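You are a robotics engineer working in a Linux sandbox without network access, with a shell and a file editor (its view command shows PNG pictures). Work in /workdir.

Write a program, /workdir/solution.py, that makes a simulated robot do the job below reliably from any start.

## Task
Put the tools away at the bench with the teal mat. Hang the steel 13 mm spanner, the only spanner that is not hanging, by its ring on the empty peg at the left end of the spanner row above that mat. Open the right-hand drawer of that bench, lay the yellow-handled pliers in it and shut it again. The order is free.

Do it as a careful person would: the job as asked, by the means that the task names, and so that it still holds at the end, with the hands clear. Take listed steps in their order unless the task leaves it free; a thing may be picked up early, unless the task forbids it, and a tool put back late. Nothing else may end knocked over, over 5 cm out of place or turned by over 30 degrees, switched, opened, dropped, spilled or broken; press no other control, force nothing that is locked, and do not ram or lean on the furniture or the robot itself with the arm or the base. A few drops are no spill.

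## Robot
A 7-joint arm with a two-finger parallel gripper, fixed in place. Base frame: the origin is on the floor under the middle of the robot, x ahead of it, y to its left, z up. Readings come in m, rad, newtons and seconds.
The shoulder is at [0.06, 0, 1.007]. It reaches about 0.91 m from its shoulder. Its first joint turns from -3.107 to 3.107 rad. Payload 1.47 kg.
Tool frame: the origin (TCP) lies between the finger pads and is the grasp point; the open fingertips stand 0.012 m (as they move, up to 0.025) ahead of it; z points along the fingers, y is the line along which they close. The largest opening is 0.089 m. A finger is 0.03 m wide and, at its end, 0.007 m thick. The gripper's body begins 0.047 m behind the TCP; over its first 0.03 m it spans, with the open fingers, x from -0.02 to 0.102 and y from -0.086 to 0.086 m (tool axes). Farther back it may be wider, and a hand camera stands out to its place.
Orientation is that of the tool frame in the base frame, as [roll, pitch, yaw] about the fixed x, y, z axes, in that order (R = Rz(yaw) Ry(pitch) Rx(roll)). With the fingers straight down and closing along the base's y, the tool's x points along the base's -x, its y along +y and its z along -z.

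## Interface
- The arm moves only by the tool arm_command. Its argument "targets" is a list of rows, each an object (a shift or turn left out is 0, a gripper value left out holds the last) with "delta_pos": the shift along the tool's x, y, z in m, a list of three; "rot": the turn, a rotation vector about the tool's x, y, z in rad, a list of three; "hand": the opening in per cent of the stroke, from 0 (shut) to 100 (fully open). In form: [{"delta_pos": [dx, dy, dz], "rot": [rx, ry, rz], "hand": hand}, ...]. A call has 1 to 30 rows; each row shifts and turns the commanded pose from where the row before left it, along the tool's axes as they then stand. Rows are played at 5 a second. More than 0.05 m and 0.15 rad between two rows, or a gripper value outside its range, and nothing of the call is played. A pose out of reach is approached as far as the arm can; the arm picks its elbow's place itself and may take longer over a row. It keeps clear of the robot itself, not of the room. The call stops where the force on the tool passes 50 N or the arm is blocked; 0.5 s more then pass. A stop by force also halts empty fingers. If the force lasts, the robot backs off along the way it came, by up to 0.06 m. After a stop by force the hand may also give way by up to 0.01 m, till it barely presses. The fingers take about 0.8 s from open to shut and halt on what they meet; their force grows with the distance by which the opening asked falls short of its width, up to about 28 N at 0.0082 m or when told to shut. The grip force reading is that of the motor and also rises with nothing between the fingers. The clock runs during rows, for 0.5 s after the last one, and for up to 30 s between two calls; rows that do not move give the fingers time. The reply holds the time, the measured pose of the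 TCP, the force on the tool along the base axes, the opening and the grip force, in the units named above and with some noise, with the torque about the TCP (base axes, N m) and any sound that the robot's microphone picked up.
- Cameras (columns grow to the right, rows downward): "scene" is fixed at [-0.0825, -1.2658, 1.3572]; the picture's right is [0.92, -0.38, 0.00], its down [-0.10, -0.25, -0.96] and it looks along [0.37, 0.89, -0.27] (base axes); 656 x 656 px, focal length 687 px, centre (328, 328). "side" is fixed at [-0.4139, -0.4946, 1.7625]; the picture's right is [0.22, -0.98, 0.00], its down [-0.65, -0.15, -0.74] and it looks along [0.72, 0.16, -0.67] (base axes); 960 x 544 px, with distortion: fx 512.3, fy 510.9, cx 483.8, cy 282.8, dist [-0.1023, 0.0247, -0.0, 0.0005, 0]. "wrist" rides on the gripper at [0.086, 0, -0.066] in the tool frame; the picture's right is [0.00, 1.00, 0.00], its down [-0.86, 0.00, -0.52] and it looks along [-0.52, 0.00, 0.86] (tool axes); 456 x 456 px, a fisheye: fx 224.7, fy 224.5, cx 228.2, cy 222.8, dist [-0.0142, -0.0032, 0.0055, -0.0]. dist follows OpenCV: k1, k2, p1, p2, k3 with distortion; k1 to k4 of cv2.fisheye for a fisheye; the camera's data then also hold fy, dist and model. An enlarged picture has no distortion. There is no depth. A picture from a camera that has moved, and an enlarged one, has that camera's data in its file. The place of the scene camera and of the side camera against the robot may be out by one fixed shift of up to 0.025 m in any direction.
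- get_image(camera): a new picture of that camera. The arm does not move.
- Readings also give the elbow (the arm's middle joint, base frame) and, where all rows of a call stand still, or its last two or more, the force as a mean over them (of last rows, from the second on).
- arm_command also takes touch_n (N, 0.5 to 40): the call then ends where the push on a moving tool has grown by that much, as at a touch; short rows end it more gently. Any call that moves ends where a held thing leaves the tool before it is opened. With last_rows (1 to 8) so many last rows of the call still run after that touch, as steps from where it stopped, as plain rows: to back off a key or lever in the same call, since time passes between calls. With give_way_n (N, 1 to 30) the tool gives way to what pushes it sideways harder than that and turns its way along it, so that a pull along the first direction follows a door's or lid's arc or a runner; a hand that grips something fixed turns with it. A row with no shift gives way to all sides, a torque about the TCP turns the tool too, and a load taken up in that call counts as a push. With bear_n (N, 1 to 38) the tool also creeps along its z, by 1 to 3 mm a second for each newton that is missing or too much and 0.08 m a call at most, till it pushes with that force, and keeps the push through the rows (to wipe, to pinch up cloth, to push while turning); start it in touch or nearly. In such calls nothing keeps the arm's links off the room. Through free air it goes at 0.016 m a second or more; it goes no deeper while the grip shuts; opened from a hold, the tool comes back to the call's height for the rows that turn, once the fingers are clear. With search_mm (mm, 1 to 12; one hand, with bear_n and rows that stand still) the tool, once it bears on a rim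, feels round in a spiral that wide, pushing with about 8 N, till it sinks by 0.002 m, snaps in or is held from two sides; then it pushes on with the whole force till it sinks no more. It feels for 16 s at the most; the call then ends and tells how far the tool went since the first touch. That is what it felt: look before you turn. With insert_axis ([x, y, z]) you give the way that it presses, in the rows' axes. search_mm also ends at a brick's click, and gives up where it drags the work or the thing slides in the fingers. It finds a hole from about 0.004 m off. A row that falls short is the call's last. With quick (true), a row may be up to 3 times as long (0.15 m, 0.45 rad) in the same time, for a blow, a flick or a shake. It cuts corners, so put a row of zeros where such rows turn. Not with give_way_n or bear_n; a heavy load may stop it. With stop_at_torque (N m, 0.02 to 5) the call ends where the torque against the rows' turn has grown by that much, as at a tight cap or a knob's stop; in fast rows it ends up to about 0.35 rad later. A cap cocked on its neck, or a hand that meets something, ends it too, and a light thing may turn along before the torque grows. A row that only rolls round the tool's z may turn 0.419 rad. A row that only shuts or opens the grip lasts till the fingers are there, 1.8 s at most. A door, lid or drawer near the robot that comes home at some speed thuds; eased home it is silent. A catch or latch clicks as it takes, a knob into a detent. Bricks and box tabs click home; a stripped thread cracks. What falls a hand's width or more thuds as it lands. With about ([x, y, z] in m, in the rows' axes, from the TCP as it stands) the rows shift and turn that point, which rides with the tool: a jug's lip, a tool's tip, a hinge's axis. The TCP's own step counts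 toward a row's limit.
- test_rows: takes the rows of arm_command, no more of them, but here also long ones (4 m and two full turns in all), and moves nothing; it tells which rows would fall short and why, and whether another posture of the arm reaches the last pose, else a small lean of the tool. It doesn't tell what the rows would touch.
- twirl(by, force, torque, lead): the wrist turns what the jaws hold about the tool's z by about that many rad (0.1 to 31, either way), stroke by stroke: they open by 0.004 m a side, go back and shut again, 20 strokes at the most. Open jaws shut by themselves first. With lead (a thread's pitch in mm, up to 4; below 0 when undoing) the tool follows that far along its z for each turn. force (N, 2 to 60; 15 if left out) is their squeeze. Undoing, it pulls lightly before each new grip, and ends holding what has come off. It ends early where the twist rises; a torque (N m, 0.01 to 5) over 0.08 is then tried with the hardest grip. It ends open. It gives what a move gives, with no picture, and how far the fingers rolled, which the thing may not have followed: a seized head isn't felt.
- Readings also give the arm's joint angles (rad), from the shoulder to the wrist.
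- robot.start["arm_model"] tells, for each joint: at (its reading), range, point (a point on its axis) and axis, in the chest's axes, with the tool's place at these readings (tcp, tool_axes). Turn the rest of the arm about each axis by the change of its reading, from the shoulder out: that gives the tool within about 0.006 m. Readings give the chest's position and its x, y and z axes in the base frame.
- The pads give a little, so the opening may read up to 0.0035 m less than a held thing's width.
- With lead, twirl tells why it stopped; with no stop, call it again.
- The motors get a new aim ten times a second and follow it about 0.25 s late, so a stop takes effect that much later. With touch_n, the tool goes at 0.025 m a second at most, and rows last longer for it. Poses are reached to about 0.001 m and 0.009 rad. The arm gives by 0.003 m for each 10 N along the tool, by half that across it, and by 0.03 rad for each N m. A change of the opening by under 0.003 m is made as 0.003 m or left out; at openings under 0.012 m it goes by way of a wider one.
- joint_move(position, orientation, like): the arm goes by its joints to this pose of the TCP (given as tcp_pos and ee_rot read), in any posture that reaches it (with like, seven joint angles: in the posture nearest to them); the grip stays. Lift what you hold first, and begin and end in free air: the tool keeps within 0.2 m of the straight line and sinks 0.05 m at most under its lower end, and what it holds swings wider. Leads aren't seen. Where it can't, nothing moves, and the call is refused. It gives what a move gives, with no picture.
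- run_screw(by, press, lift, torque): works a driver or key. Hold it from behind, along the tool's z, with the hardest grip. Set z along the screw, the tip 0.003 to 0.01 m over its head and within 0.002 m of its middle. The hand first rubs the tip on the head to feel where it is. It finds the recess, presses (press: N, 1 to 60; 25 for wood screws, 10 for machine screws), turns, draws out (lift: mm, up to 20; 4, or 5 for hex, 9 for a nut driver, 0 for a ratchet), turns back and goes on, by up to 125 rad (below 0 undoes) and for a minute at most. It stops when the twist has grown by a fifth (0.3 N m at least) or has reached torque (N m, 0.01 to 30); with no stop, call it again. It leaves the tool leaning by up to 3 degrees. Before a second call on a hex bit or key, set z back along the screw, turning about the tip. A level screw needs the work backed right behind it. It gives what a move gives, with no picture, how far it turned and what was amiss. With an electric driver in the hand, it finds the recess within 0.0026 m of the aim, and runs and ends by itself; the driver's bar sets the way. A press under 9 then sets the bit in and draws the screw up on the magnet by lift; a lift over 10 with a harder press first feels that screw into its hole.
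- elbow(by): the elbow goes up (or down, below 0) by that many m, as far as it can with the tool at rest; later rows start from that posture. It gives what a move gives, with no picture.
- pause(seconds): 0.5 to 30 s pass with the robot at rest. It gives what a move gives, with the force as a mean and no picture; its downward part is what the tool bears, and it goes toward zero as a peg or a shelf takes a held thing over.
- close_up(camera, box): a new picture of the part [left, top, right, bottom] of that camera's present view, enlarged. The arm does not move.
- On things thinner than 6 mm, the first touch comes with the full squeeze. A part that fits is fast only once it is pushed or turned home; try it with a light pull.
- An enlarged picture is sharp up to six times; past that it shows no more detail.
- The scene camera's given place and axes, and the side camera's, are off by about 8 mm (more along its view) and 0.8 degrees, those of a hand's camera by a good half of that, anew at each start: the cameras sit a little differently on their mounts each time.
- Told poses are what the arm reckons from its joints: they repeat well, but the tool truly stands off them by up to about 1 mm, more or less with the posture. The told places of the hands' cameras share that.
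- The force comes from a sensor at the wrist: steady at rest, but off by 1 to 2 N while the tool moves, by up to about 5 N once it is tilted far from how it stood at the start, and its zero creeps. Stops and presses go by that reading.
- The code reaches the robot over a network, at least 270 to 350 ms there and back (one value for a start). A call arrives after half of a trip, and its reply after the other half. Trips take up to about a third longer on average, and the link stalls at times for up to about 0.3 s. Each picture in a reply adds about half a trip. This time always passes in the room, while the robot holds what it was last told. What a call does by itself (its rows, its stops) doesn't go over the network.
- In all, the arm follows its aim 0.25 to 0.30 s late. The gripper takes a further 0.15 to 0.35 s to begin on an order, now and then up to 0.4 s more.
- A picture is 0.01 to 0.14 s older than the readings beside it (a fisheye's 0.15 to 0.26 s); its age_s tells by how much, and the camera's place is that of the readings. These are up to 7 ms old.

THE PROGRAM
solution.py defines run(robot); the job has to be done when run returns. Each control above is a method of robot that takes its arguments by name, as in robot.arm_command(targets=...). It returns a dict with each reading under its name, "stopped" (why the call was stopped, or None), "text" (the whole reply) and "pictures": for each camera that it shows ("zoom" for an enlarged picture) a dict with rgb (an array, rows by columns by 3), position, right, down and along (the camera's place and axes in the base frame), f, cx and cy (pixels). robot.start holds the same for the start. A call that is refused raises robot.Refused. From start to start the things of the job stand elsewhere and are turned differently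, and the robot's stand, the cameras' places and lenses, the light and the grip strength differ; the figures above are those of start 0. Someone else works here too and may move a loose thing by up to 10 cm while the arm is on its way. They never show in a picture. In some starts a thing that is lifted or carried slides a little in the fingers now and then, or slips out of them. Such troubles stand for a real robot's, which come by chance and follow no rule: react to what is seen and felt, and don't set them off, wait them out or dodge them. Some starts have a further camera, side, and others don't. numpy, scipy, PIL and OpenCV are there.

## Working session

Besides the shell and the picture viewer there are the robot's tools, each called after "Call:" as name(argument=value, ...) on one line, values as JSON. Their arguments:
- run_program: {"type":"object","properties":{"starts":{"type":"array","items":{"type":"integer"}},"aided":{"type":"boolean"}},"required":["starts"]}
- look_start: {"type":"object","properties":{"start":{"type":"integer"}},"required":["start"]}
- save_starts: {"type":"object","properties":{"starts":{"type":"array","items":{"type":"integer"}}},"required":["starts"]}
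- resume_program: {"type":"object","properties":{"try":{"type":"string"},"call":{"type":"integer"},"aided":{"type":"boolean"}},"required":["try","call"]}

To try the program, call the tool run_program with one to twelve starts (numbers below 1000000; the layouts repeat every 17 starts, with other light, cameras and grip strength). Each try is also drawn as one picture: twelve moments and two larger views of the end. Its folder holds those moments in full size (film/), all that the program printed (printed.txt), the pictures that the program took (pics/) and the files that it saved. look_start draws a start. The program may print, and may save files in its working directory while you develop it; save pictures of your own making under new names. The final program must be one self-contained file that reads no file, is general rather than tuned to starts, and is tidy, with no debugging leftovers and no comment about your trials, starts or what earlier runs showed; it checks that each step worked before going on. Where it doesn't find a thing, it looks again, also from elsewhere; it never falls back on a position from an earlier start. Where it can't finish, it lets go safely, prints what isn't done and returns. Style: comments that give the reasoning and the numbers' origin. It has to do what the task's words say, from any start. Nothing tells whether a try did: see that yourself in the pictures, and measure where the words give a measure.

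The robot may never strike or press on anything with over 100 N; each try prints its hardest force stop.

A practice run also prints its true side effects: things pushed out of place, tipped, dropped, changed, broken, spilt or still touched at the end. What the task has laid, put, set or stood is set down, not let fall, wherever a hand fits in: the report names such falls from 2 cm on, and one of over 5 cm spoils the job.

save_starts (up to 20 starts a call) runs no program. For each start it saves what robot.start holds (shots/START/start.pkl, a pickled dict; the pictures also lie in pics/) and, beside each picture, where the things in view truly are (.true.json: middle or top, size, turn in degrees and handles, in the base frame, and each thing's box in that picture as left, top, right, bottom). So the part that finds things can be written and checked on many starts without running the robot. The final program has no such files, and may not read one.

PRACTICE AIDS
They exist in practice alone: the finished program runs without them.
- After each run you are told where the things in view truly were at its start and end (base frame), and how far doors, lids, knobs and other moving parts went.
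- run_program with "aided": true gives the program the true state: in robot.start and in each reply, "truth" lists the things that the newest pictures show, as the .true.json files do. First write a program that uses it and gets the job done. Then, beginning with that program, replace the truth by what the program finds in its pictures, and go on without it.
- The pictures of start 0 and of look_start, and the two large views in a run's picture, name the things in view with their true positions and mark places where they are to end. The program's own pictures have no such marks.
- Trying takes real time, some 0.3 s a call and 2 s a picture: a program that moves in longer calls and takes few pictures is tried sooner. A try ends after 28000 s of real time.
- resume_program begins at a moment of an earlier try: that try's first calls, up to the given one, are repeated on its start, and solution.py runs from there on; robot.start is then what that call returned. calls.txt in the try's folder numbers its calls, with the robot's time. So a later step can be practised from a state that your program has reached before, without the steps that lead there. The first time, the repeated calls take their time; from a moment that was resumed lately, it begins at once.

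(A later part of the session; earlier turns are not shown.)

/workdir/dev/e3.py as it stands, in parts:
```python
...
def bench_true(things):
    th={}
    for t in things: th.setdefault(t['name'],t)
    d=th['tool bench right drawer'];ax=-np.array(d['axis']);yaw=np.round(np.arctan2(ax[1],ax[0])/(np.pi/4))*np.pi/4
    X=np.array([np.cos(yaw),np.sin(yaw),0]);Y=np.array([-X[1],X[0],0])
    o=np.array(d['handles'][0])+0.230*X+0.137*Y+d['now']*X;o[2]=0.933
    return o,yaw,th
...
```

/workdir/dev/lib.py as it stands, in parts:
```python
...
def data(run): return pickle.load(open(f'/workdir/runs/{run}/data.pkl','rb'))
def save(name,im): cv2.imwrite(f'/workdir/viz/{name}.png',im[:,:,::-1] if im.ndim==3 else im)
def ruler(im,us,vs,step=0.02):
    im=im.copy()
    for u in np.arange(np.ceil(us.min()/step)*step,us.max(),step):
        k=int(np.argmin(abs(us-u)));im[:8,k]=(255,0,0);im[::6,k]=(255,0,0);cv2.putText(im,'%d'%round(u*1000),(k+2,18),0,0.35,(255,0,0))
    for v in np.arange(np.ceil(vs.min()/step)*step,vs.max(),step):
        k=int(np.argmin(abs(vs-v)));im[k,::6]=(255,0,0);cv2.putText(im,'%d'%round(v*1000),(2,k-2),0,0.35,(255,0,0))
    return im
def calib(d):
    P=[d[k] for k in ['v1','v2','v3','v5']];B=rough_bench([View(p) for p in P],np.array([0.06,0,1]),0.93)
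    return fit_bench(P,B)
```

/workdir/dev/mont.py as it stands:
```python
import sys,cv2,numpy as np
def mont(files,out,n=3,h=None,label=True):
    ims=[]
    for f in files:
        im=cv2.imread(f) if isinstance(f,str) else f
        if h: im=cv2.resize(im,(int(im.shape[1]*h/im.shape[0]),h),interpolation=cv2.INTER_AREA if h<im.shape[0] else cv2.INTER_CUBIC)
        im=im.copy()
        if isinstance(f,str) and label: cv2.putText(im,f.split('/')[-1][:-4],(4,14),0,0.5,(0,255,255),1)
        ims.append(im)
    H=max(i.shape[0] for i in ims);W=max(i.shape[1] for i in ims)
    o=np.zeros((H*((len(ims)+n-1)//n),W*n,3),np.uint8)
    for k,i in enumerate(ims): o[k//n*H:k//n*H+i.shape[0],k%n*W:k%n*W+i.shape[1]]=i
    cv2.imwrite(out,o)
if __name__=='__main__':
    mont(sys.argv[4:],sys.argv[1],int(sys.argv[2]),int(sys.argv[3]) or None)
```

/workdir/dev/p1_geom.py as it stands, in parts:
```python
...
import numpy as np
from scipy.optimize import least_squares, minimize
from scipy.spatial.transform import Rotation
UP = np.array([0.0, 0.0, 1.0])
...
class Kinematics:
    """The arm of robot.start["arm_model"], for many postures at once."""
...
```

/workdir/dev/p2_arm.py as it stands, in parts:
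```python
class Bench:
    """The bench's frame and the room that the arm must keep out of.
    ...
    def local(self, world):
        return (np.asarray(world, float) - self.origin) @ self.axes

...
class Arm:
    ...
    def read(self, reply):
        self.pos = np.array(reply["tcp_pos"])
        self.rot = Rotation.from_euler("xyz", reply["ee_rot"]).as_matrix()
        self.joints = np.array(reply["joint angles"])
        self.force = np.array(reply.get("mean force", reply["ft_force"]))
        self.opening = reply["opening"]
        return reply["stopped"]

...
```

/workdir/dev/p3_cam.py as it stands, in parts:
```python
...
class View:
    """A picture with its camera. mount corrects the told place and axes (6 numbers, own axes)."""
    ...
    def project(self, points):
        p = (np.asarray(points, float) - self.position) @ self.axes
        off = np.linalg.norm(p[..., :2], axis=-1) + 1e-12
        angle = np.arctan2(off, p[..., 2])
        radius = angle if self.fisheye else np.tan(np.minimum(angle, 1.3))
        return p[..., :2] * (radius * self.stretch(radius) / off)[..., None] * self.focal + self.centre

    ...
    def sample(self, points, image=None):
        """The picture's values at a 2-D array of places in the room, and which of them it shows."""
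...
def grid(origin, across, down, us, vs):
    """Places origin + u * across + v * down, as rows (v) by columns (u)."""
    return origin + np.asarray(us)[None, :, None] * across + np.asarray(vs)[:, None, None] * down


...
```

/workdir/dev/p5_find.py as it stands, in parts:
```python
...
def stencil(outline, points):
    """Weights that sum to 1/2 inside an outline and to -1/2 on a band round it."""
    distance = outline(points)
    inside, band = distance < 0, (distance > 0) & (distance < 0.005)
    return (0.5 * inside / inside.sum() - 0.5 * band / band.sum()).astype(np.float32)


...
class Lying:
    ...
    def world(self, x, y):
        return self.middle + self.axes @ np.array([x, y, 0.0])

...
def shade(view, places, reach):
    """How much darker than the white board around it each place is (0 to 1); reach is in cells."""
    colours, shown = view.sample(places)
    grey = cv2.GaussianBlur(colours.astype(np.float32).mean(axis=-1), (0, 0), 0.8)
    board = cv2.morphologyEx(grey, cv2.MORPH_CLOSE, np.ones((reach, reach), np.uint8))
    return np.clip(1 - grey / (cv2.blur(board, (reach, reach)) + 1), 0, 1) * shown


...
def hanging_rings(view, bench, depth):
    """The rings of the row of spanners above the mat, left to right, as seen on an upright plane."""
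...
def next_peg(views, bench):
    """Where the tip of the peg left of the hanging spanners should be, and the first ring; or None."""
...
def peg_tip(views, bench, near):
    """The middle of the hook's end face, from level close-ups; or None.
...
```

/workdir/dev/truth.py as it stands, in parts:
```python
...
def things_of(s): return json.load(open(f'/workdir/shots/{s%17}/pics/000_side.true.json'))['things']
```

```bash
cd /workdir; cat dev/p5_find.py; cat dev/lib.py dev/truth.py dev/e3.py dev/t9.py
```

```text
# The tools' outlines, measured in close-ups from above. x runs from the middle towards the
# spanner's ring and towards the pliers' jaws.
RING_AT, RING_RADIUS, HOLE_RADIUS, RING_THICKNESS = 0.085, 0.0126, 0.0066, 0.008
SHANK_WIDTH, HANDLE_WIDTH = 0.011, 0.0095
HANDLE_LINE = np.array([(0.016, 0.003), (-0.008, 0.0152), (-0.050, 0.028), (-0.068, 0.0315)])


def spanner_outline(p):
    """Signed distance from the spanner's outline, negative inside."""
    x, y = p[..., 0], np.abs(p[..., 1])
    ring = np.abs(np.hypot(x - RING_AT, y) - (RING_RADIUS + HOLE_RADIUS) / 2) - (RING_RADIUS - HOLE_RADIUS) / 2
    shank = np.maximum(np.abs(x + 0.004) - 0.079, y - SHANK_WIDTH / 2)
    head = np.maximum(np.hypot(x + 0.089, y) - 0.0112, -0.089 - x)
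    jaws = np.maximum(np.abs(x + 0.093) - 0.0045, np.abs(y - 0.0085) - 0.0023)
    return np.minimum.reduce([ring, shank, head, jaws])


def handles_outline(p):
    """Signed distance from the pliers' two yellow handles."""
    p = np.stack([p[..., 0], np.abs(p[..., 1])], axis=-1)
    return np.minimum.reduce([segment_distance(p, a, b)
                              for a, b in zip(HANDLE_LINE, HANDLE_LINE[1:])]) - HANDLE_WIDTH / 2


def pliers_outline(p):
    jaws = segment_distance(p, (0.02, 0), (0.068, 0)) - np.interp(p[..., 0], (0.02, 0.068), (0.009, 0.003))
    return np.minimum(handles_outline(p), jaws)


def steel_evidence(colours, on_mat, shown):
    """From -1 to 1: grey where the mat is teal, and dark where the bench is white."""
    r, g, _ = np.moveaxis(colours.astype(np.float32) + 4, -1, 0)
    if (on_mat & shown).sum() < 100:
        return np.zeros_like(r)
    mat_ratio, mat_green = np.median((r / g)[on_mat & shown]), np.median(g[on_mat & shown])
    grey = np.clip((r / g - mat_ratio - 0.24) / 0.12, -1, 1)
    dark = np.clip((0.85 - g / mat_green) / 0.15, -1, 1)
    return np.where(on_mat, grey, dark)


def yellow_evidence(colours, *_):
    r, g, b = np.moveaxis(colours.astype(np.float32) + 4, -1, 0)
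    return np.clip(np.minimum((g - b) / g - 0.3, np.minimum(r / g - 0.9, g / r - 0.6)) / 0.1, -1, 1)


def hidden_by_hand(view, places, opening):
    """Which places the fingers or the gripper's body hide from the wrist camera."""
    # The camera's told axes in the tool frame give the tool's axes back.
    own = np.array([[0, -0.857, -0.516], [1, 0, 0], [0, -0.516, 0.857]])
    rays = (places - view.position) @ view.axes @ own.T
    inward = np.minimum(rays[..., 0], -1e-6)
    hidden = LENS[2] + rays[..., 2] * (0.03 - LENS[0]) / inward < -0.04
    for face in (0.018, 0.0, -0.018):
        reach = (face - LENS[0]) / inward
        y, z = np.abs(rays[..., 1] * reach), LENS[2] + rays[..., 2] * reach
        hidden |= (reach < 1) & (z < 0.028) & (y > opening / 2 - 0.004) & (y < opening / 2 + 0.02 + 0.6 * (0.028 - z))
    return hidden


def stencil(outline, points):
    """Weights that sum to 1/2 inside an outline and to -1/2 on a band round it."""
    distance = outline(points)
    inside, band = distance < 0, (distance > 0) & (distance < 0.005)
    return (0.5 * inside / inside.sum() - 0.5 * band / band.sum()).astype(np.float32)


def match_outline(evidence, xs, ys, outline):
    """The (x, y, yaw) where an outline fits a map of evidence (rows y, columns x), and its score."""
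    cell = xs[1] - xs[0]
    coarse = cv2.GaussianBlur(evidence, (0, 0), 0.0012 / cell)[::2, ::2]
    span = np.arange(-53, 54) * 2 * cell
    square = np.stack(np.meshgrid(span, span), axis=-1)
    peaks = []
    for yaw in np.radians(np.arange(0, 360, 4)):
        scores = cv2.filter2D(coarse, -1, stencil(outline, square @ turn(UP, yaw)[:2, :2]),
                              borderType=cv2.BORDER_CONSTANT)
        row, column = np.unravel_index(scores.argmax(), scores.shape)
        peaks.append((scores.max(), xs[2 * column], ys[2 * row], yaw))
    peaks.sort(reverse=True)

    span = np.arange(-0.106, 0.106, 0.0007)
    points = np.stack(np.meshgrid(span, span), axis=-1).reshape(-1, 2)
    weights = stencil(outline, points)
    points, weights = points[weights != 0], weights[weights != 0]
    smooth = cv2.GaussianBlur(evidence, (0, 0), 0.7)

    def misfit(guess):
        at = ((points @ turn(UP, guess[2])[:2, :2].T + guess[:2] - (xs[0], ys[0])) / cell).astype(np.float32)
        return -float(cv2.remap(smooth, at[None, :, 0], at[None, :, 1], cv2.INTER_LINEAR)[0] @ weights)

    # The spanner's ends differ little, so the best fit is also tried end for end.
    guesses = [peak[1:] for peak in peaks[:3]] + [np.add(peaks[0][1:], (0, 0, np.pi))]
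    steps = np.vstack([np.zeros(3), np.diag([0.003, 0.003, 0.03])])
    fits = [minimize(misfit, guess, method="Nelder-Mead",
                     options={"initial_simplex": guess + steps, "xatol": 1e-4, "fatol": 1e-4})
            for guess in map(np.array, guesses)]
    best = min(fits, key=lambda fit: fit.fun)
    return best.x, -best.fun


class Lying:
    """A tool that lies flat: its middle on the surface below it, and its axes."""

    def __init__(self, middle, yaw, score):
        self.middle, self.yaw, self.score = middle, yaw, score
        self.axes = turn(UP, yaw)

    def world(self, x, y):
        return self.middle + self.axes @ np.array([x, y, 0.0])

    def moved_from(self, other):
        """How far its ends have gone, at most."""
        return max(np.linalg.norm(self.world(x, 0) - other.world(x, 0)) for x in (-0.07, 0.07))


def find_lying(view, opening, bench, kind, area=(-0.21, 0.2, -0.37, 0.37), level=0.0):
    """Look for a tool in an area (x and y from and to) at a level of the bench frame; or None."""
    xs, ys = np.arange(area[0], area[1], 0.001), np.arange(area[2], area[3], 0.001)
    # Both tools are widest about 5 mm above what they lie on.
    places = grid(bench.world([0, 0, level + 0.005]), bench.ahead, bench.left, xs, ys)
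    colours, shown = view.sample(places)
    shown &= ~hidden_by_hand(view, places, opening)
    behind = bench.local(view.on_plane(view.project(places), bench.origin))
    on_mat = np.all(np.abs(behind[..., :2]) < MAT_SIZE / 2 - 0.001, axis=-1)
    evidence = (kind.evidence(colours, on_mat, shown) * shown).astype(np.float32)
    (x, y, yaw), score = match_outline(evidence, xs, ys, kind.marked)
    return Lying(bench.world([x, y, level]), bench.yaw + yaw, score) if score > 0.42 else None


def shade(view, places, reach):
    """How much darker than the white board around it each place is (0 to 1); reach is in cells."""
    colours, shown = view.sample(places)
    grey = cv2.GaussianBlur(colours.astype(np.float32).mean(axis=-1), (0, 0), 0.8)
    board = cv2.morphologyEx(grey, cv2.MORPH_CLOSE, np.ones((reach, reach), np.uint8))
    return np.clip(1 - grey / (cv2.blur(board, (reach, reach)) + 1), 0, 1) * shown


def triangulate(origins, targets):
    """The place nearest to the rays from origins through targets, and their worst miss."""
    across = [np.eye(3) - np.outer(ray, ray) for ray in unit(np.subtract(targets, origins))]
    place = np.linalg.solve(sum(across), sum(m @ origin for m, origin in zip(across, origins)))
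    return place, max(np.linalg.norm(m @ (place - origin)) for m, origin in zip(across, origins))


def hanging_rings(view, bench, depth):
    """The rings of the row of spanners above the mat, left to right, as seen on an upright plane."""
    def hanging(p):
        ring = np.abs(np.hypot(p[..., 0], p[..., 1]) - 0.0085) - 0.003
        return np.minimum(ring, np.maximum(np.abs(p[..., 0]) - 0.004, np.abs(p[..., 1] - 0.025) - 0.015))

    places = grid(bench.world([depth, 0, 0]), -bench.left, -UP,
                  np.arange(-0.3, 0.3, 0.001), np.arange(-0.5, -0.1, 0.001))
    dark = (np.clip(shade(view, places, 41) / 0.3, 0, 2) - 1).astype(np.float32)
    span = np.arange(-45, 46) * 0.001
    scores = cv2.filter2D(dark, -1, stencil(hanging, np.stack(np.meshgrid(span, span), axis=-1)))
    # A ring counts only with 0.1 m of dark shank below it and light board beside that.
    shank = np.roll(cv2.blur(dark, (3, 100)), -65, axis=0)
    beside = np.maximum(np.roll(shank, 13, axis=1), np.roll(shank, -13, axis=1))
    scores[(shank < 0.4) | (beside > -0.3)] = 0
    rows, columns = np.nonzero((scores > 0.5) & (scores == cv2.dilate(scores, np.ones((201, 31), np.uint8))))
    if len(rows) < 3:
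        return []
    return [places[row, column] for column, row in sorted(zip(columns, rows)) if abs(row - np.median(rows)) < 10]


def next_peg(views, bench):
    """Where the tip of the peg left of the hanging spanners should be, and the first ring; or None."""
    rows = [hanging_rings(view, bench, 0.19) for view in views]
    if min(map(len, rows)) < 3:
        return None
    origins = [view.position for view in views]
    rings = [triangulate(origins, seen) for seen in zip(*rows)]
    if max(miss for _, miss in rings) > 0.005:
        return None
    local = bench.local([ring for ring, _ in rings])
    pitch, first = np.polyfit(np.arange(len(local)), local[:, 1], 1)
    # The hooks' tips stand 27 mm in front of the rings' middles and 15 mm above them.
    return bench.world([np.median(local[:, 0]) - 0.027, first - pitch, np.median(local[:, 2]) + 0.015])


def peg_tip(views, bench, near):
    """The middle of the hook's end face, from level close-ups; or None.

    The chrome hook is nearly as light as the board, but its end mirrors the dark shelf. It is
    the one dark spot with board above and beside it that all views put in the same place.
    """
    cell = 0.0002
    span = np.arange(-0.016, 0.016, cell)
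    u, v = np.meshgrid(*[np.arange(-20, 21) * cell] * 2)
    spot, arch = np.hypot(u, v) < 0.0016, (np.abs(np.hypot(u, v) - 0.0027) < 0.0005) & (v < 0.0005)
    kernel = (spot / spot.sum() - arch / arch.sum()).astype(np.float32)
    best = (0.0, None)
    for depth in np.arange(-0.018, 0.018, 0.0004):
        places = grid(near + depth * bench.ahead, -bench.left, -UP, span, span)
        scores = []
        for view in views:
            dark = shade(view, places, 35).astype(np.float32)
            # The board's holes are black, the end face only grey.
            dark[cv2.dilate((dark > 0.72).astype(np.uint8), np.ones((7, 7), np.uint8)) > 0] = 0
            scores.append(np.maximum(cv2.filter2D(dark, -1, kernel), 0))
        agreed = np.prod(scores, axis=0) ** (1 / len(views))
        if agreed.max() > best[0]:
            best = agreed.max(), places[np.unravel_index(agreed.argmax(), agreed.shape)]
    peg_tip.score = best[0]
    return best[1] if best[0] > 0.2 else None
import sys,pickle,time,glob,json,os
sys.path.insert(0,'/workdir/dev')
exec(''.join(open(f'/workdir/dev/{f}.py').read() for f in sorted(os.path.basename(f)[:-3] for f in glob.glob('/workdir/dev/p[0-9]_*.py'))))
from truth import *
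np.set_printoptions(precision=4,suppress=True,linewidth=200)
def data(run): return pickle.load(open(f'/workdir/runs/{run}/data.pkl','rb'))
def save(name,im): cv2.imwrite(f'/workdir/viz/{name}.png',im[:,:,::-1] if im.ndim==3 else im)
def ruler(im,us,vs,step=0.02):
    im=im.copy()
    for u in np.arange(np.ceil(us.min()/step)*step,us.max(),step):
        k=int(np.argmin(abs(us-u)));im[:8,k]=(255,0,0);im[::6,k]=(255,0,0);cv2.putText(im,'%d'%round(u*1000),(k+2,18),0,0.35,(255,0,0))
    for v in np.arange(np.ceil(vs.min()/step)*step,vs.max(),step):
        k=int(np.argmin(abs(vs-v)));im[k,::6]=(255,0,0);cv2.putText(im,'%d'%round(v*1000),(2,k-2),0,0.35,(255,0,0))
    return im
def calib(d):
    P=[d[k] for k in ['v1','v2','v3','v5']];B=rough_bench([View(p) for p in P],np.array([0.06,0,1]),0.93)
    return fit_bench(P,B)
import json,pickle,numpy as np
def bench_true(things):
    th={t['name']:t for t in things}
    d=th['tool bench right drawer'];ax=-np.array(d['axis']);yaw=np.round(np.arctan2(ax[1],ax[0])/(np.pi/4))*np.pi/4
    X=np.array([np.cos(yaw),np.sin(yaw),0]);Y=np.array([-X[1],X[0],0])
    o=np.array(d['handles'][0])+0.230*X+0.137*Y+d['now']*X;o[2]=0.933
    return o,yaw,th
def things_of(s): return json.load(open(f'/workdir/shots/{s%17}/pics/000_side.true.json'))['things']

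import pickle
def bench_true(things):
    th={}
    for t in things: th.setdefault(t['name'],t)
    d=th['tool bench right drawer'];ax=-np.array(d['axis']);yaw=np.round(np.arctan2(ax[1],ax[0])/(np.pi/4))*np.pi/4
    X=np.array([np.cos(yaw),np.sin(yaw),0]);Y=np.array([-X[1],X[0],0])
    o=np.array(d['handles'][0])+0.230*X+0.137*Y+d['now']*X;o[2]=0.933
    return o,yaw,th
def run(robot):
    np.set_printoptions(precision=3,suppress=True,linewidth=200)
    D_={}
    try: exp(robot,D_)
    finally: pickle.dump(D_,open('data.pkl','wb'))
def exp(robot,data):
    tr=robot.start['truth'];tr=tr['things'] if isinstance(tr,dict) else tr
    o,yaw,th=bench_true(tr);B=Bench(o,yaw);arm=Arm(robot);data['truth']=(o,yaw,th);data['start']=robot.start
    D=lambda v:B.axes@np.array(v,float)
    def pic(tag):
        r=robot.get_image(camera='wrist');data[tag]=r['pictures']['wrist'];data[tag+'_pose']=(arm.pos,arm.rot);data[tag+'_truth']=r['truth'];print(tag,arm.joints,arm.pos-arm.aim[0]);return View(data[tag])
    def zoom(tag,P,half):
        u,v=np.clip(pic(tag).project(P),half,456-half)
        data[tag+'_z']=robot.close_up(camera='wrist',box=[int(u-half),int(v-half),int(u+half),int(v+half)])['pictures']['zoom']
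    go=lambda ch:arm.travel(ch,B)
    go([[viewpoint(o,D([0.7,0,-1]),0.33,D([-1,0,0]))]]);pic('v1')
    go([[viewpoint(o,D([0.45,-0.5,-1]),0.33,D([0,s_,0]))] for s_ in(1,-1)]);pic('v2')
    go([[viewpoint(o,D([0.35,0.45,-1]),0.33,D([1,0,0]))]]);pic('v3')
    go([[viewpoint(o,D([0.15,0,-1]),0.27,D([1,0,0]))]]);pic('v4')
    go([[viewpoint(o,D([1.3,0,-1]),0.33,D([1,0,0]))]]);pic('v5')
    R0=tool_axes(B.ahead,UP)
    go([[(B.world([-0.08,0.05,0.33])-R0@LENS,R0)]]);pic('b1')
    arm.glide(B.world([-0.08,-0.07,0.33])-R0@LENS);pic('b2')
    peg=B.world([0.161,0.056,0.386])
    for k,dy in enumerate((-0.05,0,0.06)):
        arm.glide(peg+D([-0.125,dy,0])-R0@LENS);zoom(f'h{k}',peg,35)
    arm.glide(peg+D([-0.22,0,-0.06])-R0@LENS)
    for name in ('spanner','pliers'):
        sp=th[name];c=np.array(sp['centre']);R=tool_axes(-UP,heading(np.radians(sp['yaw'])))
        go([[(c+0.09*UP-R[:,0]*0.04,R)]]);zoom(name,c,125)
    h=np.array(th['tool bench right drawer']['handles'][0])
    for k,el in enumerate((0.75,0.3)):
        go([[viewpoint(B.world([-0.2,-0.11,-0.11]),D([np.cos(el),0,-np.sin(el)]),0.22,s)] for s in (UP,B.left,-B.left)]);pic(f'd{k}')
from lib import *
class S: evidence=staticmethod(steel_evidence);marked=staticmethod(spanner_outline)
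class Pl: evidence=staticmethod(yellow_evidence);marked=staticmethod(handles_outline)
for s in (0,3,8,9):
    d=data(f'005_start{s}');B,m=calib(d);o,yaw,th=d['truth'];T=Bench(o,yaw)
    t=time.time();V=[View(d[k],m) for k in('b1','b2')]
    print([len(hanging_rings(v,B,0.19)) for v in V]);g=next_peg(V,B);print('guess',T.local(g),time.time()-t)
    p=peg_tip([View(d[f'h{k}_z'],m) for k in range(3)],B,g);print('tip',T.local(p),peg_tip.score,time.time()-t)
    for k in ['v1','v2','v3','v5','spanner','pliers']:
      if k in d:
        out=[]
        for n,K in (('spanner',S),('pliers',Pl)):
            t=time.time();L=find_lying(View(d[k],m),0.089,B,K)
            out.append('None' if L is None else '%s %5.1f sc %.2f'%(((L.middle-th[n]['centre'])[:2]*1000).round(1),(np.degrees(L.yaw)-th[n]['yaw']+180)%360-180,L.score))
        print('  ',k,out,round(time.time()-t,1))
d=data('005_start3');B,m=calib(d);ims=[]
for k in('d0','d1'):
    im,sh=View(d[k],m).sample(grid(B.world([-0.202,0,0]),-B.left,-UP,np.arange(-0.2,0.45,0.001),np.arange(-0.02,0.25,0.001)));im[~sh]=0;ims.append(im)
save('a',np.hstack(ims))
```

```bash
cd /workdir/dev; cat > t10.py <<'E'
from lib import *
ims=[]
for s in (0,8):
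    d=data(f'005_start{s}');B,m=calib(d)
    v=View(d['b1'],m)
    us,vs=np.arange(-0.2,0.3,0.001),np.arange(-0.47,-0.1,0.001)
    places=grid(B.world([0.19,0,0]),-B.left,-UP,us,vs)
    im,_=v.sample(places);sh=shade(v,places,41)
    ims.append(np.hstack([ruler(im,us,vs,0.05),np.dstack([(sh*255).astype(np.uint8)]*3)]))
save('a',np.vstack(ims))
d=data('005_start3');B,m=calib(d);ims=[]
for k in('d0','d1'):
    us,vs=np.arange(-0.1,0.4,0.001),np.arange(-0.02,0.25,0.001)
    im,sh=View(d[k],m).sample(grid(B.world([-0.202,0,0]),-B.left,-UP,us,vs));im[~sh]=0;ims.append(ruler(im,us,vs,0.05))
save('b',np.vstack([np.hstack(ims),np.hstack([cv2.resize(d[k]['rgb'],(500,500)) for k in('d0','d1')])]))
E
python3 t10.py
```

```text
(no output)
```

View /workdir/viz/a.png

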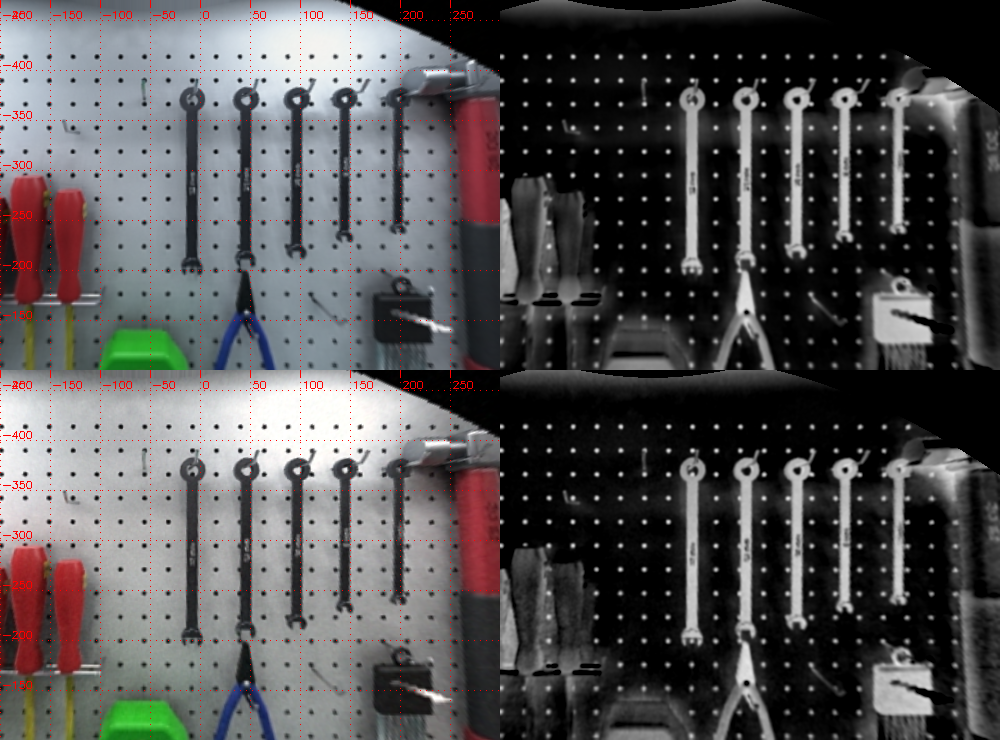

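View /workdir/viz/b.png

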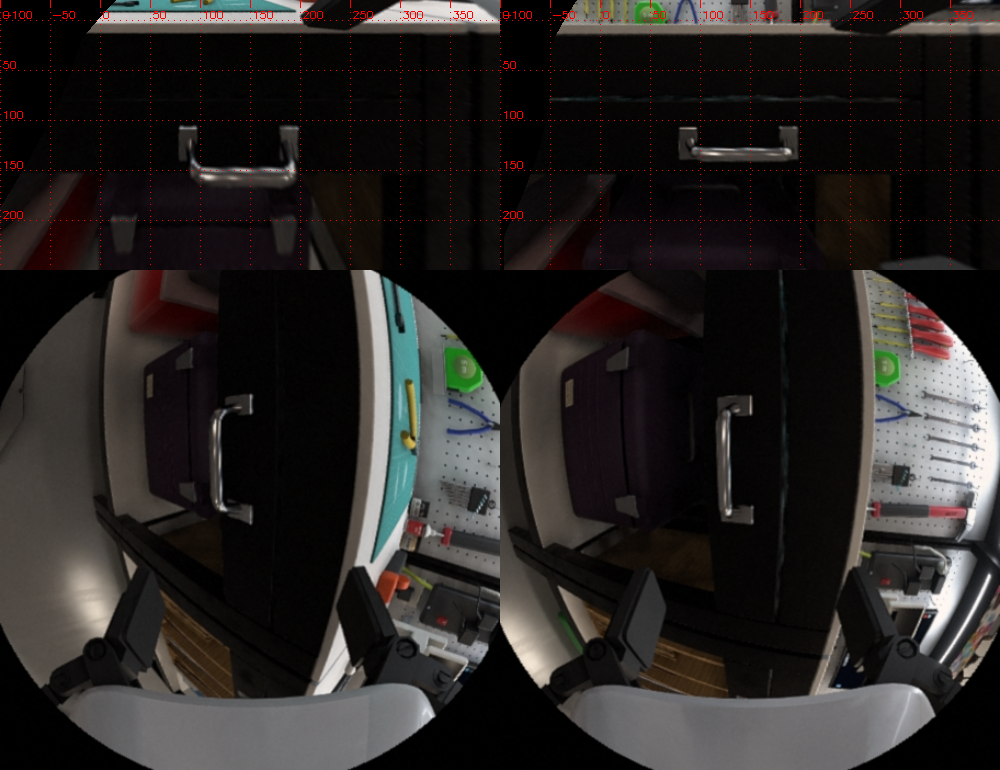

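```bash
cd /workdir/dev; python3 - <<'E'
import re
s=open('p5_find.py').read()
a=s.index('def hanging_rings');b=s.index('def next_peg')
new='''def hanging_rings(view, bench, depth):
    """The rings of the row of spanners above the mat, left to right, as seen on an upright plane."""
    def head(p):
        return np.minimum(np.hypot(p[..., 0], p[..., 1]) - 0.011,
                          np.maximum(np.abs(p[..., 0]) - 0.004, np.abs(p[..., 1] - 0.025) - 0.025))

    places = grid(bench.world([depth, 0, 0]), -bench.left, -UP,
                  np.arange(-0.3, 0.3, 0.001), np.arange(-0.5, -0.1, 0.001))
    dark = np.clip(shade(view, places, 41) / 0.2 - 1, -1, 1).astype(np.float32)
    span = np.arange(-45, 46) * 0.001
    scores = cv2.filter2D(dark, -1, stencil(head, np.stack(np.meshgrid(span, span), axis=-1)))
    # A ring counts only with 0.1 m of dark shank below it and light board beside that.
    shank = np.roll(cv2.blur(dark, (3, 100)), -65, axis=0)
    beside = np.maximum(np.roll(shank, 13, axis=1), np.roll(shank, -13, axis=1))
    scores[(shank < 0.4) | (beside > -0.2)] = 0
    rows, columns = np.nonzero((scores > 0.5) & (scores == cv2.dilate(scores, np.ones((201, 31), np.uint8))))
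    print(sorted(zip(columns,rows,scores[rows,columns].round(2),shank[rows,columns].round(2),beside[rows,columns].round(2))))
    if len(rows) < 3:
        return []
    return [places[row, column] for column, row in sorted(zip(columns, rows)) if abs(row - np.median(rows)) < 10]


'''
open('p5_find.py','w').write(s[:a]+new+s[b:])
E
cat > t11.py <<'E'
from lib import *
np.set_printoptions(legacy='1.25')
for s in (0,3,8,9):
    d=data(f'005_start{s}');B,m=calib(d);o,yaw,th=d['truth'];T=Bench(o,yaw)
    t=time.time();V=[View(d[k],m) for k in('b1','b2')]
    g=next_peg(V,B);print('guess',None if g is None else T.local(g),time.time()-t)
    g=B.world([0.165,0.06,0.382])
    p=peg_tip([View(d[f'h{k}_z'],m) for k in range(3)],B,g);print('tip',None if p is None else T.local(p),peg_tip.score,time.time()-t)
E
python3 t11.py
```

```text
[]
[(394, 128, 0.57, 0.98, -0.42), (443, 128, 0.65, 1.0, -0.65), (496, 128, 0.53, 1.0, -0.44)]
guess None 0.08640360832214355
tip [0.1606 0.0568 0.3827] 0.4348351 1.036423683166504
[(445, 127, 0.52, 1.0, -0.38)]
[(343, 128, 0.51, 1.0, -0.23), (394, 128, 0.57, 0.99, -0.43), (443, 128, 0.68, 1.0, -0.71), (496, 128, 0.6, 1.0, -0.48)]
guess None 0.08090066909790039
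tip [0.1604 0.0566 0.3827] 0.41385823 1.0233874320983887
[(446, 128, 0.52, 1.0, -0.27)]
[(344, 128, 0.51, 0.99, -0.3), (396, 128, 0.55, 0.99, -0.39), (444, 128, 0.65, 1.0, -0.63), (498, 129, 0.55, 1.0, -0.43)]
guess None 0.08035945892333984
tip [0.1592 0.057  0.3831] 0.41375208 1.0251495838165283
[(446, 127, 0.51, 1.0, -0.31)]
[(344, 127, 0.5, 0.99, -0.27), (396, 127, 0.57, 0.99, -0.55), (444, 128, 0.68, 0.99, -0.76), (498, 128, 0.57, 1.0, -0.47)]
guess None 0.08214426040649414
tip [0.1592 0.0561 0.3836] 0.39912733 1.0203547477722168
```

```bash
cd /workdir/dev; sed -i 's|dark = np.clip(shade(view, places, 41) / 0.2 - 1, -1, 1)|dark = np.clip((shade(view, places, 41) - 0.35) / 0.12, -1, 1)|' p5_find.py
cat > t11.py <<'E'
from lib import *
np.set_printoptions(legacy='1.25')
rows=[]
for s in (0,3,8,9):
    d=data(f'005_start{s}');B,m=calib(d);o,yaw,th=d['truth'];T=Bench(o,yaw)
    t=time.time();V=[View(d[k],m) for k in('b1','b2')]
    g=next_peg(V,B);print('guess',None if g is None else T.local(g),time.time()-t)
    Z=[View(d[f'h{k}_z'],m) for k in range(3)]
    p=peg_tip(Z,B,g);print('tip',None if p is None else (T.local(p),B.local(p)),peg_tip.score,time.time()-t)
    if s in(0,9):
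      ims=[]
      for v in Z:
        im=v.rgb.copy();cv2.drawMarker(im,tuple(int(round(x)) for x in v.project(p)),(255,0,0),0,8);cv2.drawMarker(im,tuple(int(round(x)) for x in v.project(T.world([0.161,0.056,0.386]))),(0,255,0),0,8);ims.append(cv2.resize(im,(400,400)))
      rows.append(np.hstack(ims))
save('a',np.vstack(rows))
E
python3 t11.py
```

```text
[(291, 158, 0.56, 0.99, -1.0), (344, 158, 0.57, 1.0, -1.0), (395, 156, 0.57, 1.0, -0.91), (445, 128, 0.7, 0.97, -0.67), (498, 128, 0.64, 1.0, -0.78)]
[(344, 128, 0.63, 0.9, -0.97), (395, 128, 0.75, 0.89, -1.0), (443, 128, 0.84, 0.97, -1.0), (496, 128, 0.75, 0.98, -0.99)]
guess None 0.08620071411132812Traceback (most recent call last):
  File "/workdir/dev/t11.py", line 9, in <module>
    p=peg_tip(Z,B,g);print('tip',None if p is None else (T.local(p),B.local(p)),peg_tip.score,time.time()-t)
  File "<string>", line 738, in peg_tip
TypeError: unsupported operand type(s) for +: 'NoneType' and 'float'
```

View /workdir/viz/a.png

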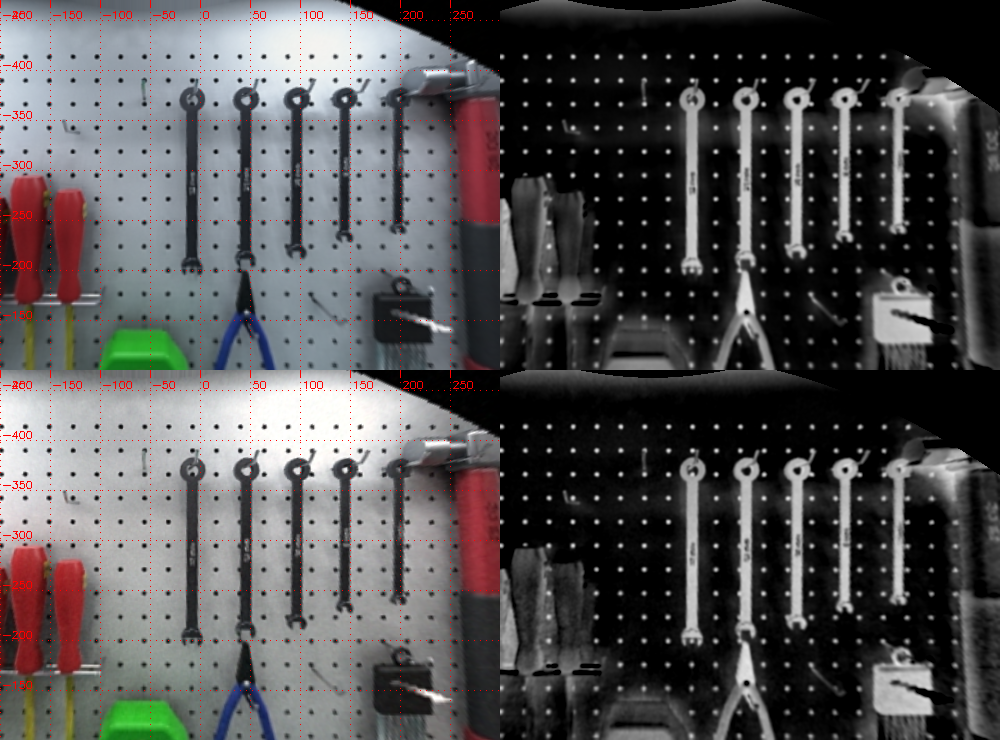

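```bash
cd /workdir/dev; python3 - <<'E'
s=open('p5_find.py').read()
a=s.index('def hanging_rings');b=s.index('def next_peg')
new='''def hanging_rings(view, bench, depth):
    """The rings of the row of spanners above the mat, left to right, as seen on an upright plane."""
    places = grid(bench.world([depth, 0, 0]), -bench.left, -UP,
                  np.arange(-0.3, 0.3, 0.001), np.arange(-0.5, -0.1, 0.001))
    # The spanners take 0.5 to 0.8 of the board's light, their shadows under 0.2.
    dark = np.clip((shade(view, places, 41) - 0.2) / 0.25, 0, 1).astype(np.float32)

    def flanks(image, by):
        return np.roll(image, by, axis=1), np.roll(image, -by, axis=1)

    # A shank is dark over 90 mm with light board beside it; its ring bulges out to both sides.
    line = cv2.blur(dark, (5, 90))
    shank = line - np.maximum(*flanks(line, 13))
    bulge = np.minimum(*flanks(cv2.blur(dark, (4, 14)), 8))
    strength = cv2.GaussianBlur(shank, (0, 0), 2).max(axis=0)
    rings = []
    for column in np.flatnonzero((strength > 0.6) & (strength == maximum_filter1d(strength, 31))):
        middle = np.argmax(shank[:, column] > 0.95 * shank[:, column].max())
        above = cv2.GaussianBlur(bulge, (0, 0), 2)[:middle, column]
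        above[:max(middle - 90, 0)] = 0
        if above.max(initial=0) > 0.4:
            rings.append((above.argmax(), column))
    print(rings)
    level = np.median([row for row, _ in rings]) if rings else 0
    return [places[row, column] for row, column in rings if abs(row - level) < 8]


'''
open('p5_find.py','w').write(s[:a]+new+s[b:])
s=open('p1_geom.py').read().replace('from scipy.optimize','from scipy.ndimage import maximum_filter1d\nfrom scipy.optimize');open('p1_geom.py','w').write(s)
E
python3 t11.py
```

```text
[(270, 104), (130, 291), (130, 345), (130, 395), (130, 443), (129, 498)]
[(272, 62), (270, 99), (131, 292), (129, 344), (129, 395), (129, 443), (129, 496)]
guess [0.1632 0.0579 0.3848] 0.08400869369506836
tip (array([0.1604, 0.0568, 0.3828]), array([0.16  , 0.0565, 0.3833])) 0.43535954 1.0972764492034912
[(130, 291), (130, 344), (129, 395), (129, 443), (129, 498)]
[(131, 292), (129, 344), (129, 395), (129, 443), (128, 495)]
guess [0.162  0.0567 0.3848] 0.08629441261291504
tip (array([0.1604, 0.0565, 0.3826]), array([0.1614, 0.0567, 0.3833])) 0.41479558 1.1191303730010986
[(131, 292), (131, 345), (131, 395), (130, 443), (130, 499)]
[(131, 292), (130, 345), (129, 396), (129, 444), (129, 497)]
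guess [0.1624 0.0578 0.385 ] 0.07713603973388672
tip (array([0.1592, 0.057 , 0.383 ]), array([0.1598, 0.0562, 0.3828])) 0.4132979 1.0874404907226562
[(130, 292), (130, 345), (129, 396), (129, 444), (128, 499)]
[(276, 63), (271, 101), (130, 293), (129, 345), (129, 396), (128, 444), (129, 497)]
guess [0.1619 0.0573 0.3861] 0.08930230140686035
tip (array([0.1591, 0.0562, 0.3837]), array([0.1601, 0.0557, 0.3835])) 0.39875323 1.0873560905456543
```

View /workdir/viz/a.png

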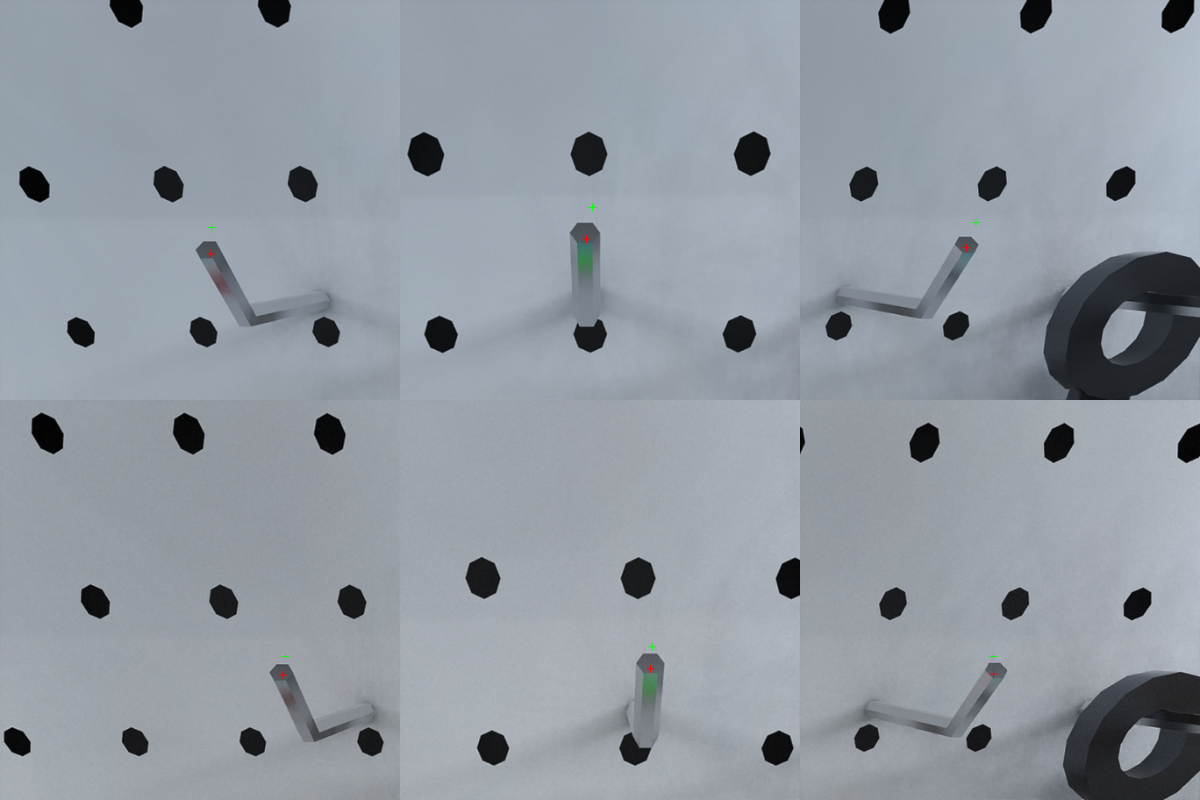

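```bash
cd /workdir/dev; python3 - <<'E'
s=open('p5_find.py').read()
s=s.replace("    print(rings)\n","").replace("    peg_tip.score = best[0]\n","")
s=s.replace("    return best[1] if best[0] > 0.2 else None","    # The slanted end face looks 2.7 mm high, so the spot fits 0.6 mm below its middle.\n    return best[1] + 0.0006 * UP if best[0] > 0.2 else None")
s=s.replace("np.median(local[:, 0]) - 0.027, first - pitch, np.median(local[:, 2]) + 0.015","np.median(local[:, 0]) - 0.029, first - pitch, np.median(local[:, 2]) + 0.014").replace("stand 27 mm in front of the rings' middles and 15 mm","stand 29 mm in front of the rings' middles and 14 mm")
s=s.replace("HANDLE_LINE = np.array([(0.016, 0.003), (-0.008, 0.0152), (-0.050, 0.028), (-0.068, 0.0315)])","HANDLE_LINE = np.array([(0.019, 0.003), (-0.005, 0.0152), (-0.047, 0.028), (-0.065, 0.0315)])")
open('p5_find.py','w').write(s)
E
cat > t12.py <<'E'
from lib import *
for s in range(17):
    st=pickle.load(open(f'/workdir/shots/{s}/start.pkl','rb'));kin=Kinematics(st)
    try: things=things_of(s)
    except Exception as e: things=json.load(open(f'/workdir/shots/{s}/pics/000_scene.true.json'))['things']
    o,yaw,th=bench_true(things);B=Bench(o,yaw);out='%2d sh %s'%(s,B.local(kin.shoulder)[:2].round(2))
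    for n in('spanner','pliers'):
        if n not in th: continue
        c=np.array(th[n]['centre']);r=(c-kin.shoulder)[:2];a=(th[n]['yaw']-np.degrees(np.arctan2(r[1],r[0]))+180)%360-180
        out+=' | %s %s yaw %4d d %.3f rel %4d'%(n[:2],B.local(c)[:2].round(2),(th[n]['yaw']-np.degrees(yaw)+180)%360-180,np.linalg.norm(r),a)
    print(out)
print(kin.low,kin.high)
E
python3 t12.py; ls ../runs/004_start0 ../runs/004_start0/pics | head -60
```

```text
 0 sh [-0.55  0.36] | sp [-0.05  0.09] yaw  -50 d 0.572 rel  -22 | pl [-0.05 -0.15] yaw  -77 d 0.715 rel  -31
 1 sh [-0.56  0.35] | sp [-0.04  0.05] yaw   12 d 0.604 rel   41 | pl [ 0.01 -0.08] yaw -143 d 0.711 rel -106
 2 sh [-0.61  0.3 ] | sp [-0.03  0.07] yaw -121 d 0.627 rel  -99 | pl [-0.03 -0.15] yaw  -96 d 0.736 rel  -58
 3 sh [-0.66  0.05] | sp [-0.1  0.1] yaw   82 d 0.565 rel   76 | pl [-0.03 -0.1 ] yaw  -23 d 0.648 rel   -9
 4 sh [-0.5   0.36] | sp [-0.03  0.08] yaw -177 d 0.552 rel -146 | pl [-0.06 -0.16] yaw -161 d 0.682 rel -111
 5 sh [-0.66  0.3 ] | sp [-0.04  0.04] yaw  133 d 0.677 rel  155 | pl [ 0.02 -0.1 ] yaw   11 d 0.786 rel   41
 6 sh [-0.56  0.35] | sp [-0.02  0.1 ] yaw -180 d 0.598 rel -155 | pl [-0.01 -0.16] yaw  -69 d 0.749 rel  -26
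 7 sh [-0.61  0.3 ] | sp [-0.06  0.11] yaw   11 d 0.582 rel   30 | pl [-0.01 -0.11] yaw   -4 d 0.725 rel   30
 8 sh [-0.62  0.32] | sp [-0.03  0.1 ] yaw    0 d 0.625 rel   20 | pl [ 0.03 -0.09] yaw -106 d 0.767 rel  -73
 9 sh [-0.66  0.25] | sp [-0.11  0.13] yaw   94 d 0.567 rel  105 | pl [ 0.   -0.06] yaw   69 d 0.730 rel   93
10 sh [-0.61  0.35] | sp [-0.02  0.08] yaw -110 d 0.652 rel  -85 | pl [-0.06 -0.14] yaw  113 d 0.737 rel  154
11 sh [-0.62  0.32] | sp [-0.04  0.07] yaw -126 d 0.626 rel -102 | pl [-0.02 -0.13] yaw  -94 d 0.748 rel  -57
12 sh [-0.66  0.05] | sp [-0.02  0.12] yaw -147 d 0.643 rel -153 | pl [-0.02 -0.09] yaw  -68 d 0.655 rel  -55
13 sh [-0.52  0.27] | sp [-0.02  0.1 ] yaw    8 d 0.526 rel   26 | pl [ 0.01 -0.14] yaw  -78 d 0.669 rel  -40
14 sh [-0.55  0.36] | sp [-0.05  0.15] yaw  -52 d 0.542 rel  -29 | pl [-0.03 -0.16] yaw  -38 d 0.736 rel    7
15 sh [-0.61  0.3 ] | sp [-0.02  0.1 ] yaw  -35 d 0.622 rel  -15 | pl [ 0.01 -0.08] yaw  -62 d 0.733 rel  -30
16 sh [-0.52  0.32] | sp [-0.05  0.11] yaw -168 d 0.513 rel -143 | pl [-0.05 -0.11] yaw -165 d 0.638 rel -122
[-3.0543 -2.0246 -3.0543 -0.0524 -3.0543 -1.6581 -3.0543] [3.0543 2.0595 3.0543 3.1591 3.0543 3.1067 3.0543]
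../runs/004_start0:
calls.txt
film
film.png
log.pkl
pics
printed.txt
solution.py

../runs/004_start0/pics:
000_scene.json
000_scene.png
000_side.json
000_side.png
000_wrist.json
000_wrist.png
005_wrist.json
005_wrist.png
008_wrist.json
008_wrist.png
010_wrist.json
010_wrist.png
047_wrist.json
047_wrist.png
048_scene.json
048_scene.png
050_wrist.json
050_wrist.png
053_wrist.json
053_wrist.png
054_scene.json
054_scene.png
055_zoom.json
055_zoom.png
064_scene.json
064_scene.png
065_side.json
065_side.png
071_wrist.json
071_wrist.png
074_wrist.json
074_wrist.png
076_wrist.json
076_wrist.png
```

```bash
cd /workdir; python3 dev/mont.py viz/a.png 3 456 runs/004_start0/pics/07[146]_wrist.png; cat dev/e2.py | head -40; tail -30 runs/004_start0/calls.txt | cut -c1-200
```

```text
def run(robot):
    x=X(robot)
    try: exp(x,robot)
    finally: x.save()
def exp(x,robot):
    D=tool([0,0,-1],[1,0,0])
    x.go([0.40,-0.35,1.22],tool([0,0,-1],[-1,0,0]))
    x.jm([0.45,-0.35,1.15],D)
    x.go([0.55,-0.304,1.2],tool([1,0,0],[0,0,1])); x.pic()
    x.go([0.45,-0.304,1.25],tool([1,0,0.3],[0,0,1])); x.pic()
    x.go([0.45,-0.304,1.15],tool([1,0,0.3],[0,0,1])); x.pic()
    x.go([0.5,-0.39,1.1],D)
    for h in (0,15,30,50,75,100):
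        x.go([0.52,-0.39,0.975],D,hand=h);x.hand(h)
        x.go([0.52,-0.39,0.93],step=0.003,settle=0,touch_n=3,full=(h==0))
        x.note('pause',robot.pause(seconds=0.6))
    x.go([0.52,-0.39,1.05],D,hand=45)
    x.go([0.28,-0.497,1.05],tool([1,0,-1],[0,1,0]))
    R=tool([1,0,-0.5],[0,1,0])
    x.go([0.28,-0.497,0.86],R); x.pic();x.pic('scene')
    x.go([0.34,-0.497,0.832],R); x.pic()
    x.go([0.382,-0.497,0.811],R,step=0.005,touch_n=4); x.pic();x.zoom([0.382,-0.497,0.811],80,'scene')
    x.hand(0,True)
    for k in range(5):
        x.go(np.array(x.r['tcp_pos'])+[-0.05,0,0],step=0.01,settle=0)
    x.pic('scene');x.pic('side')
    x.hand(45)
    x.go(np.array(x.r['tcp_pos'])-R[:,2]*0.05)
    x.go(np.array(x.r['tcp_pos'])+[0,0,0.2])
    x.go([0.27,-0.48,1.05],tool([0,0,-1],[-1,0,0]));x.pic()
    x.go([0.27,-0.40,1.05]);x.pic()
    x.go([0.2,-0.55,1.0]);x.pic()
32 60.7 s arm_command
33 62.1 s pause
34 63.8 s arm_command
35 68.8 s arm_command
36 70.9 s arm_command
37 71.3 s get_image
38 71.8 s get_image
39 73.5 s arm_command
40 73.9 s get_image
41 77.2 s arm_command
42 77.5 s get_image
43 78.0 s get_image
44 78.6 s close_up
45 80.6 s arm_command
46 82.5 s arm_command
47 84.5 s arm_command
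48 86.4 s arm_command
49 88.5 s arm_command
50 90.6 s arm_command
51 91.0 s get_image
52 91.5 s get_image
53 93.8 s arm_command
54 95.3 s arm_command
55 97.7 s arm_command
56 100.6 s arm_command
57 100.9 s get_image
58 102.8 s arm_command
59 103.2 s get_image
60 105.1 s arm_command
61 105.5 s get_image
```

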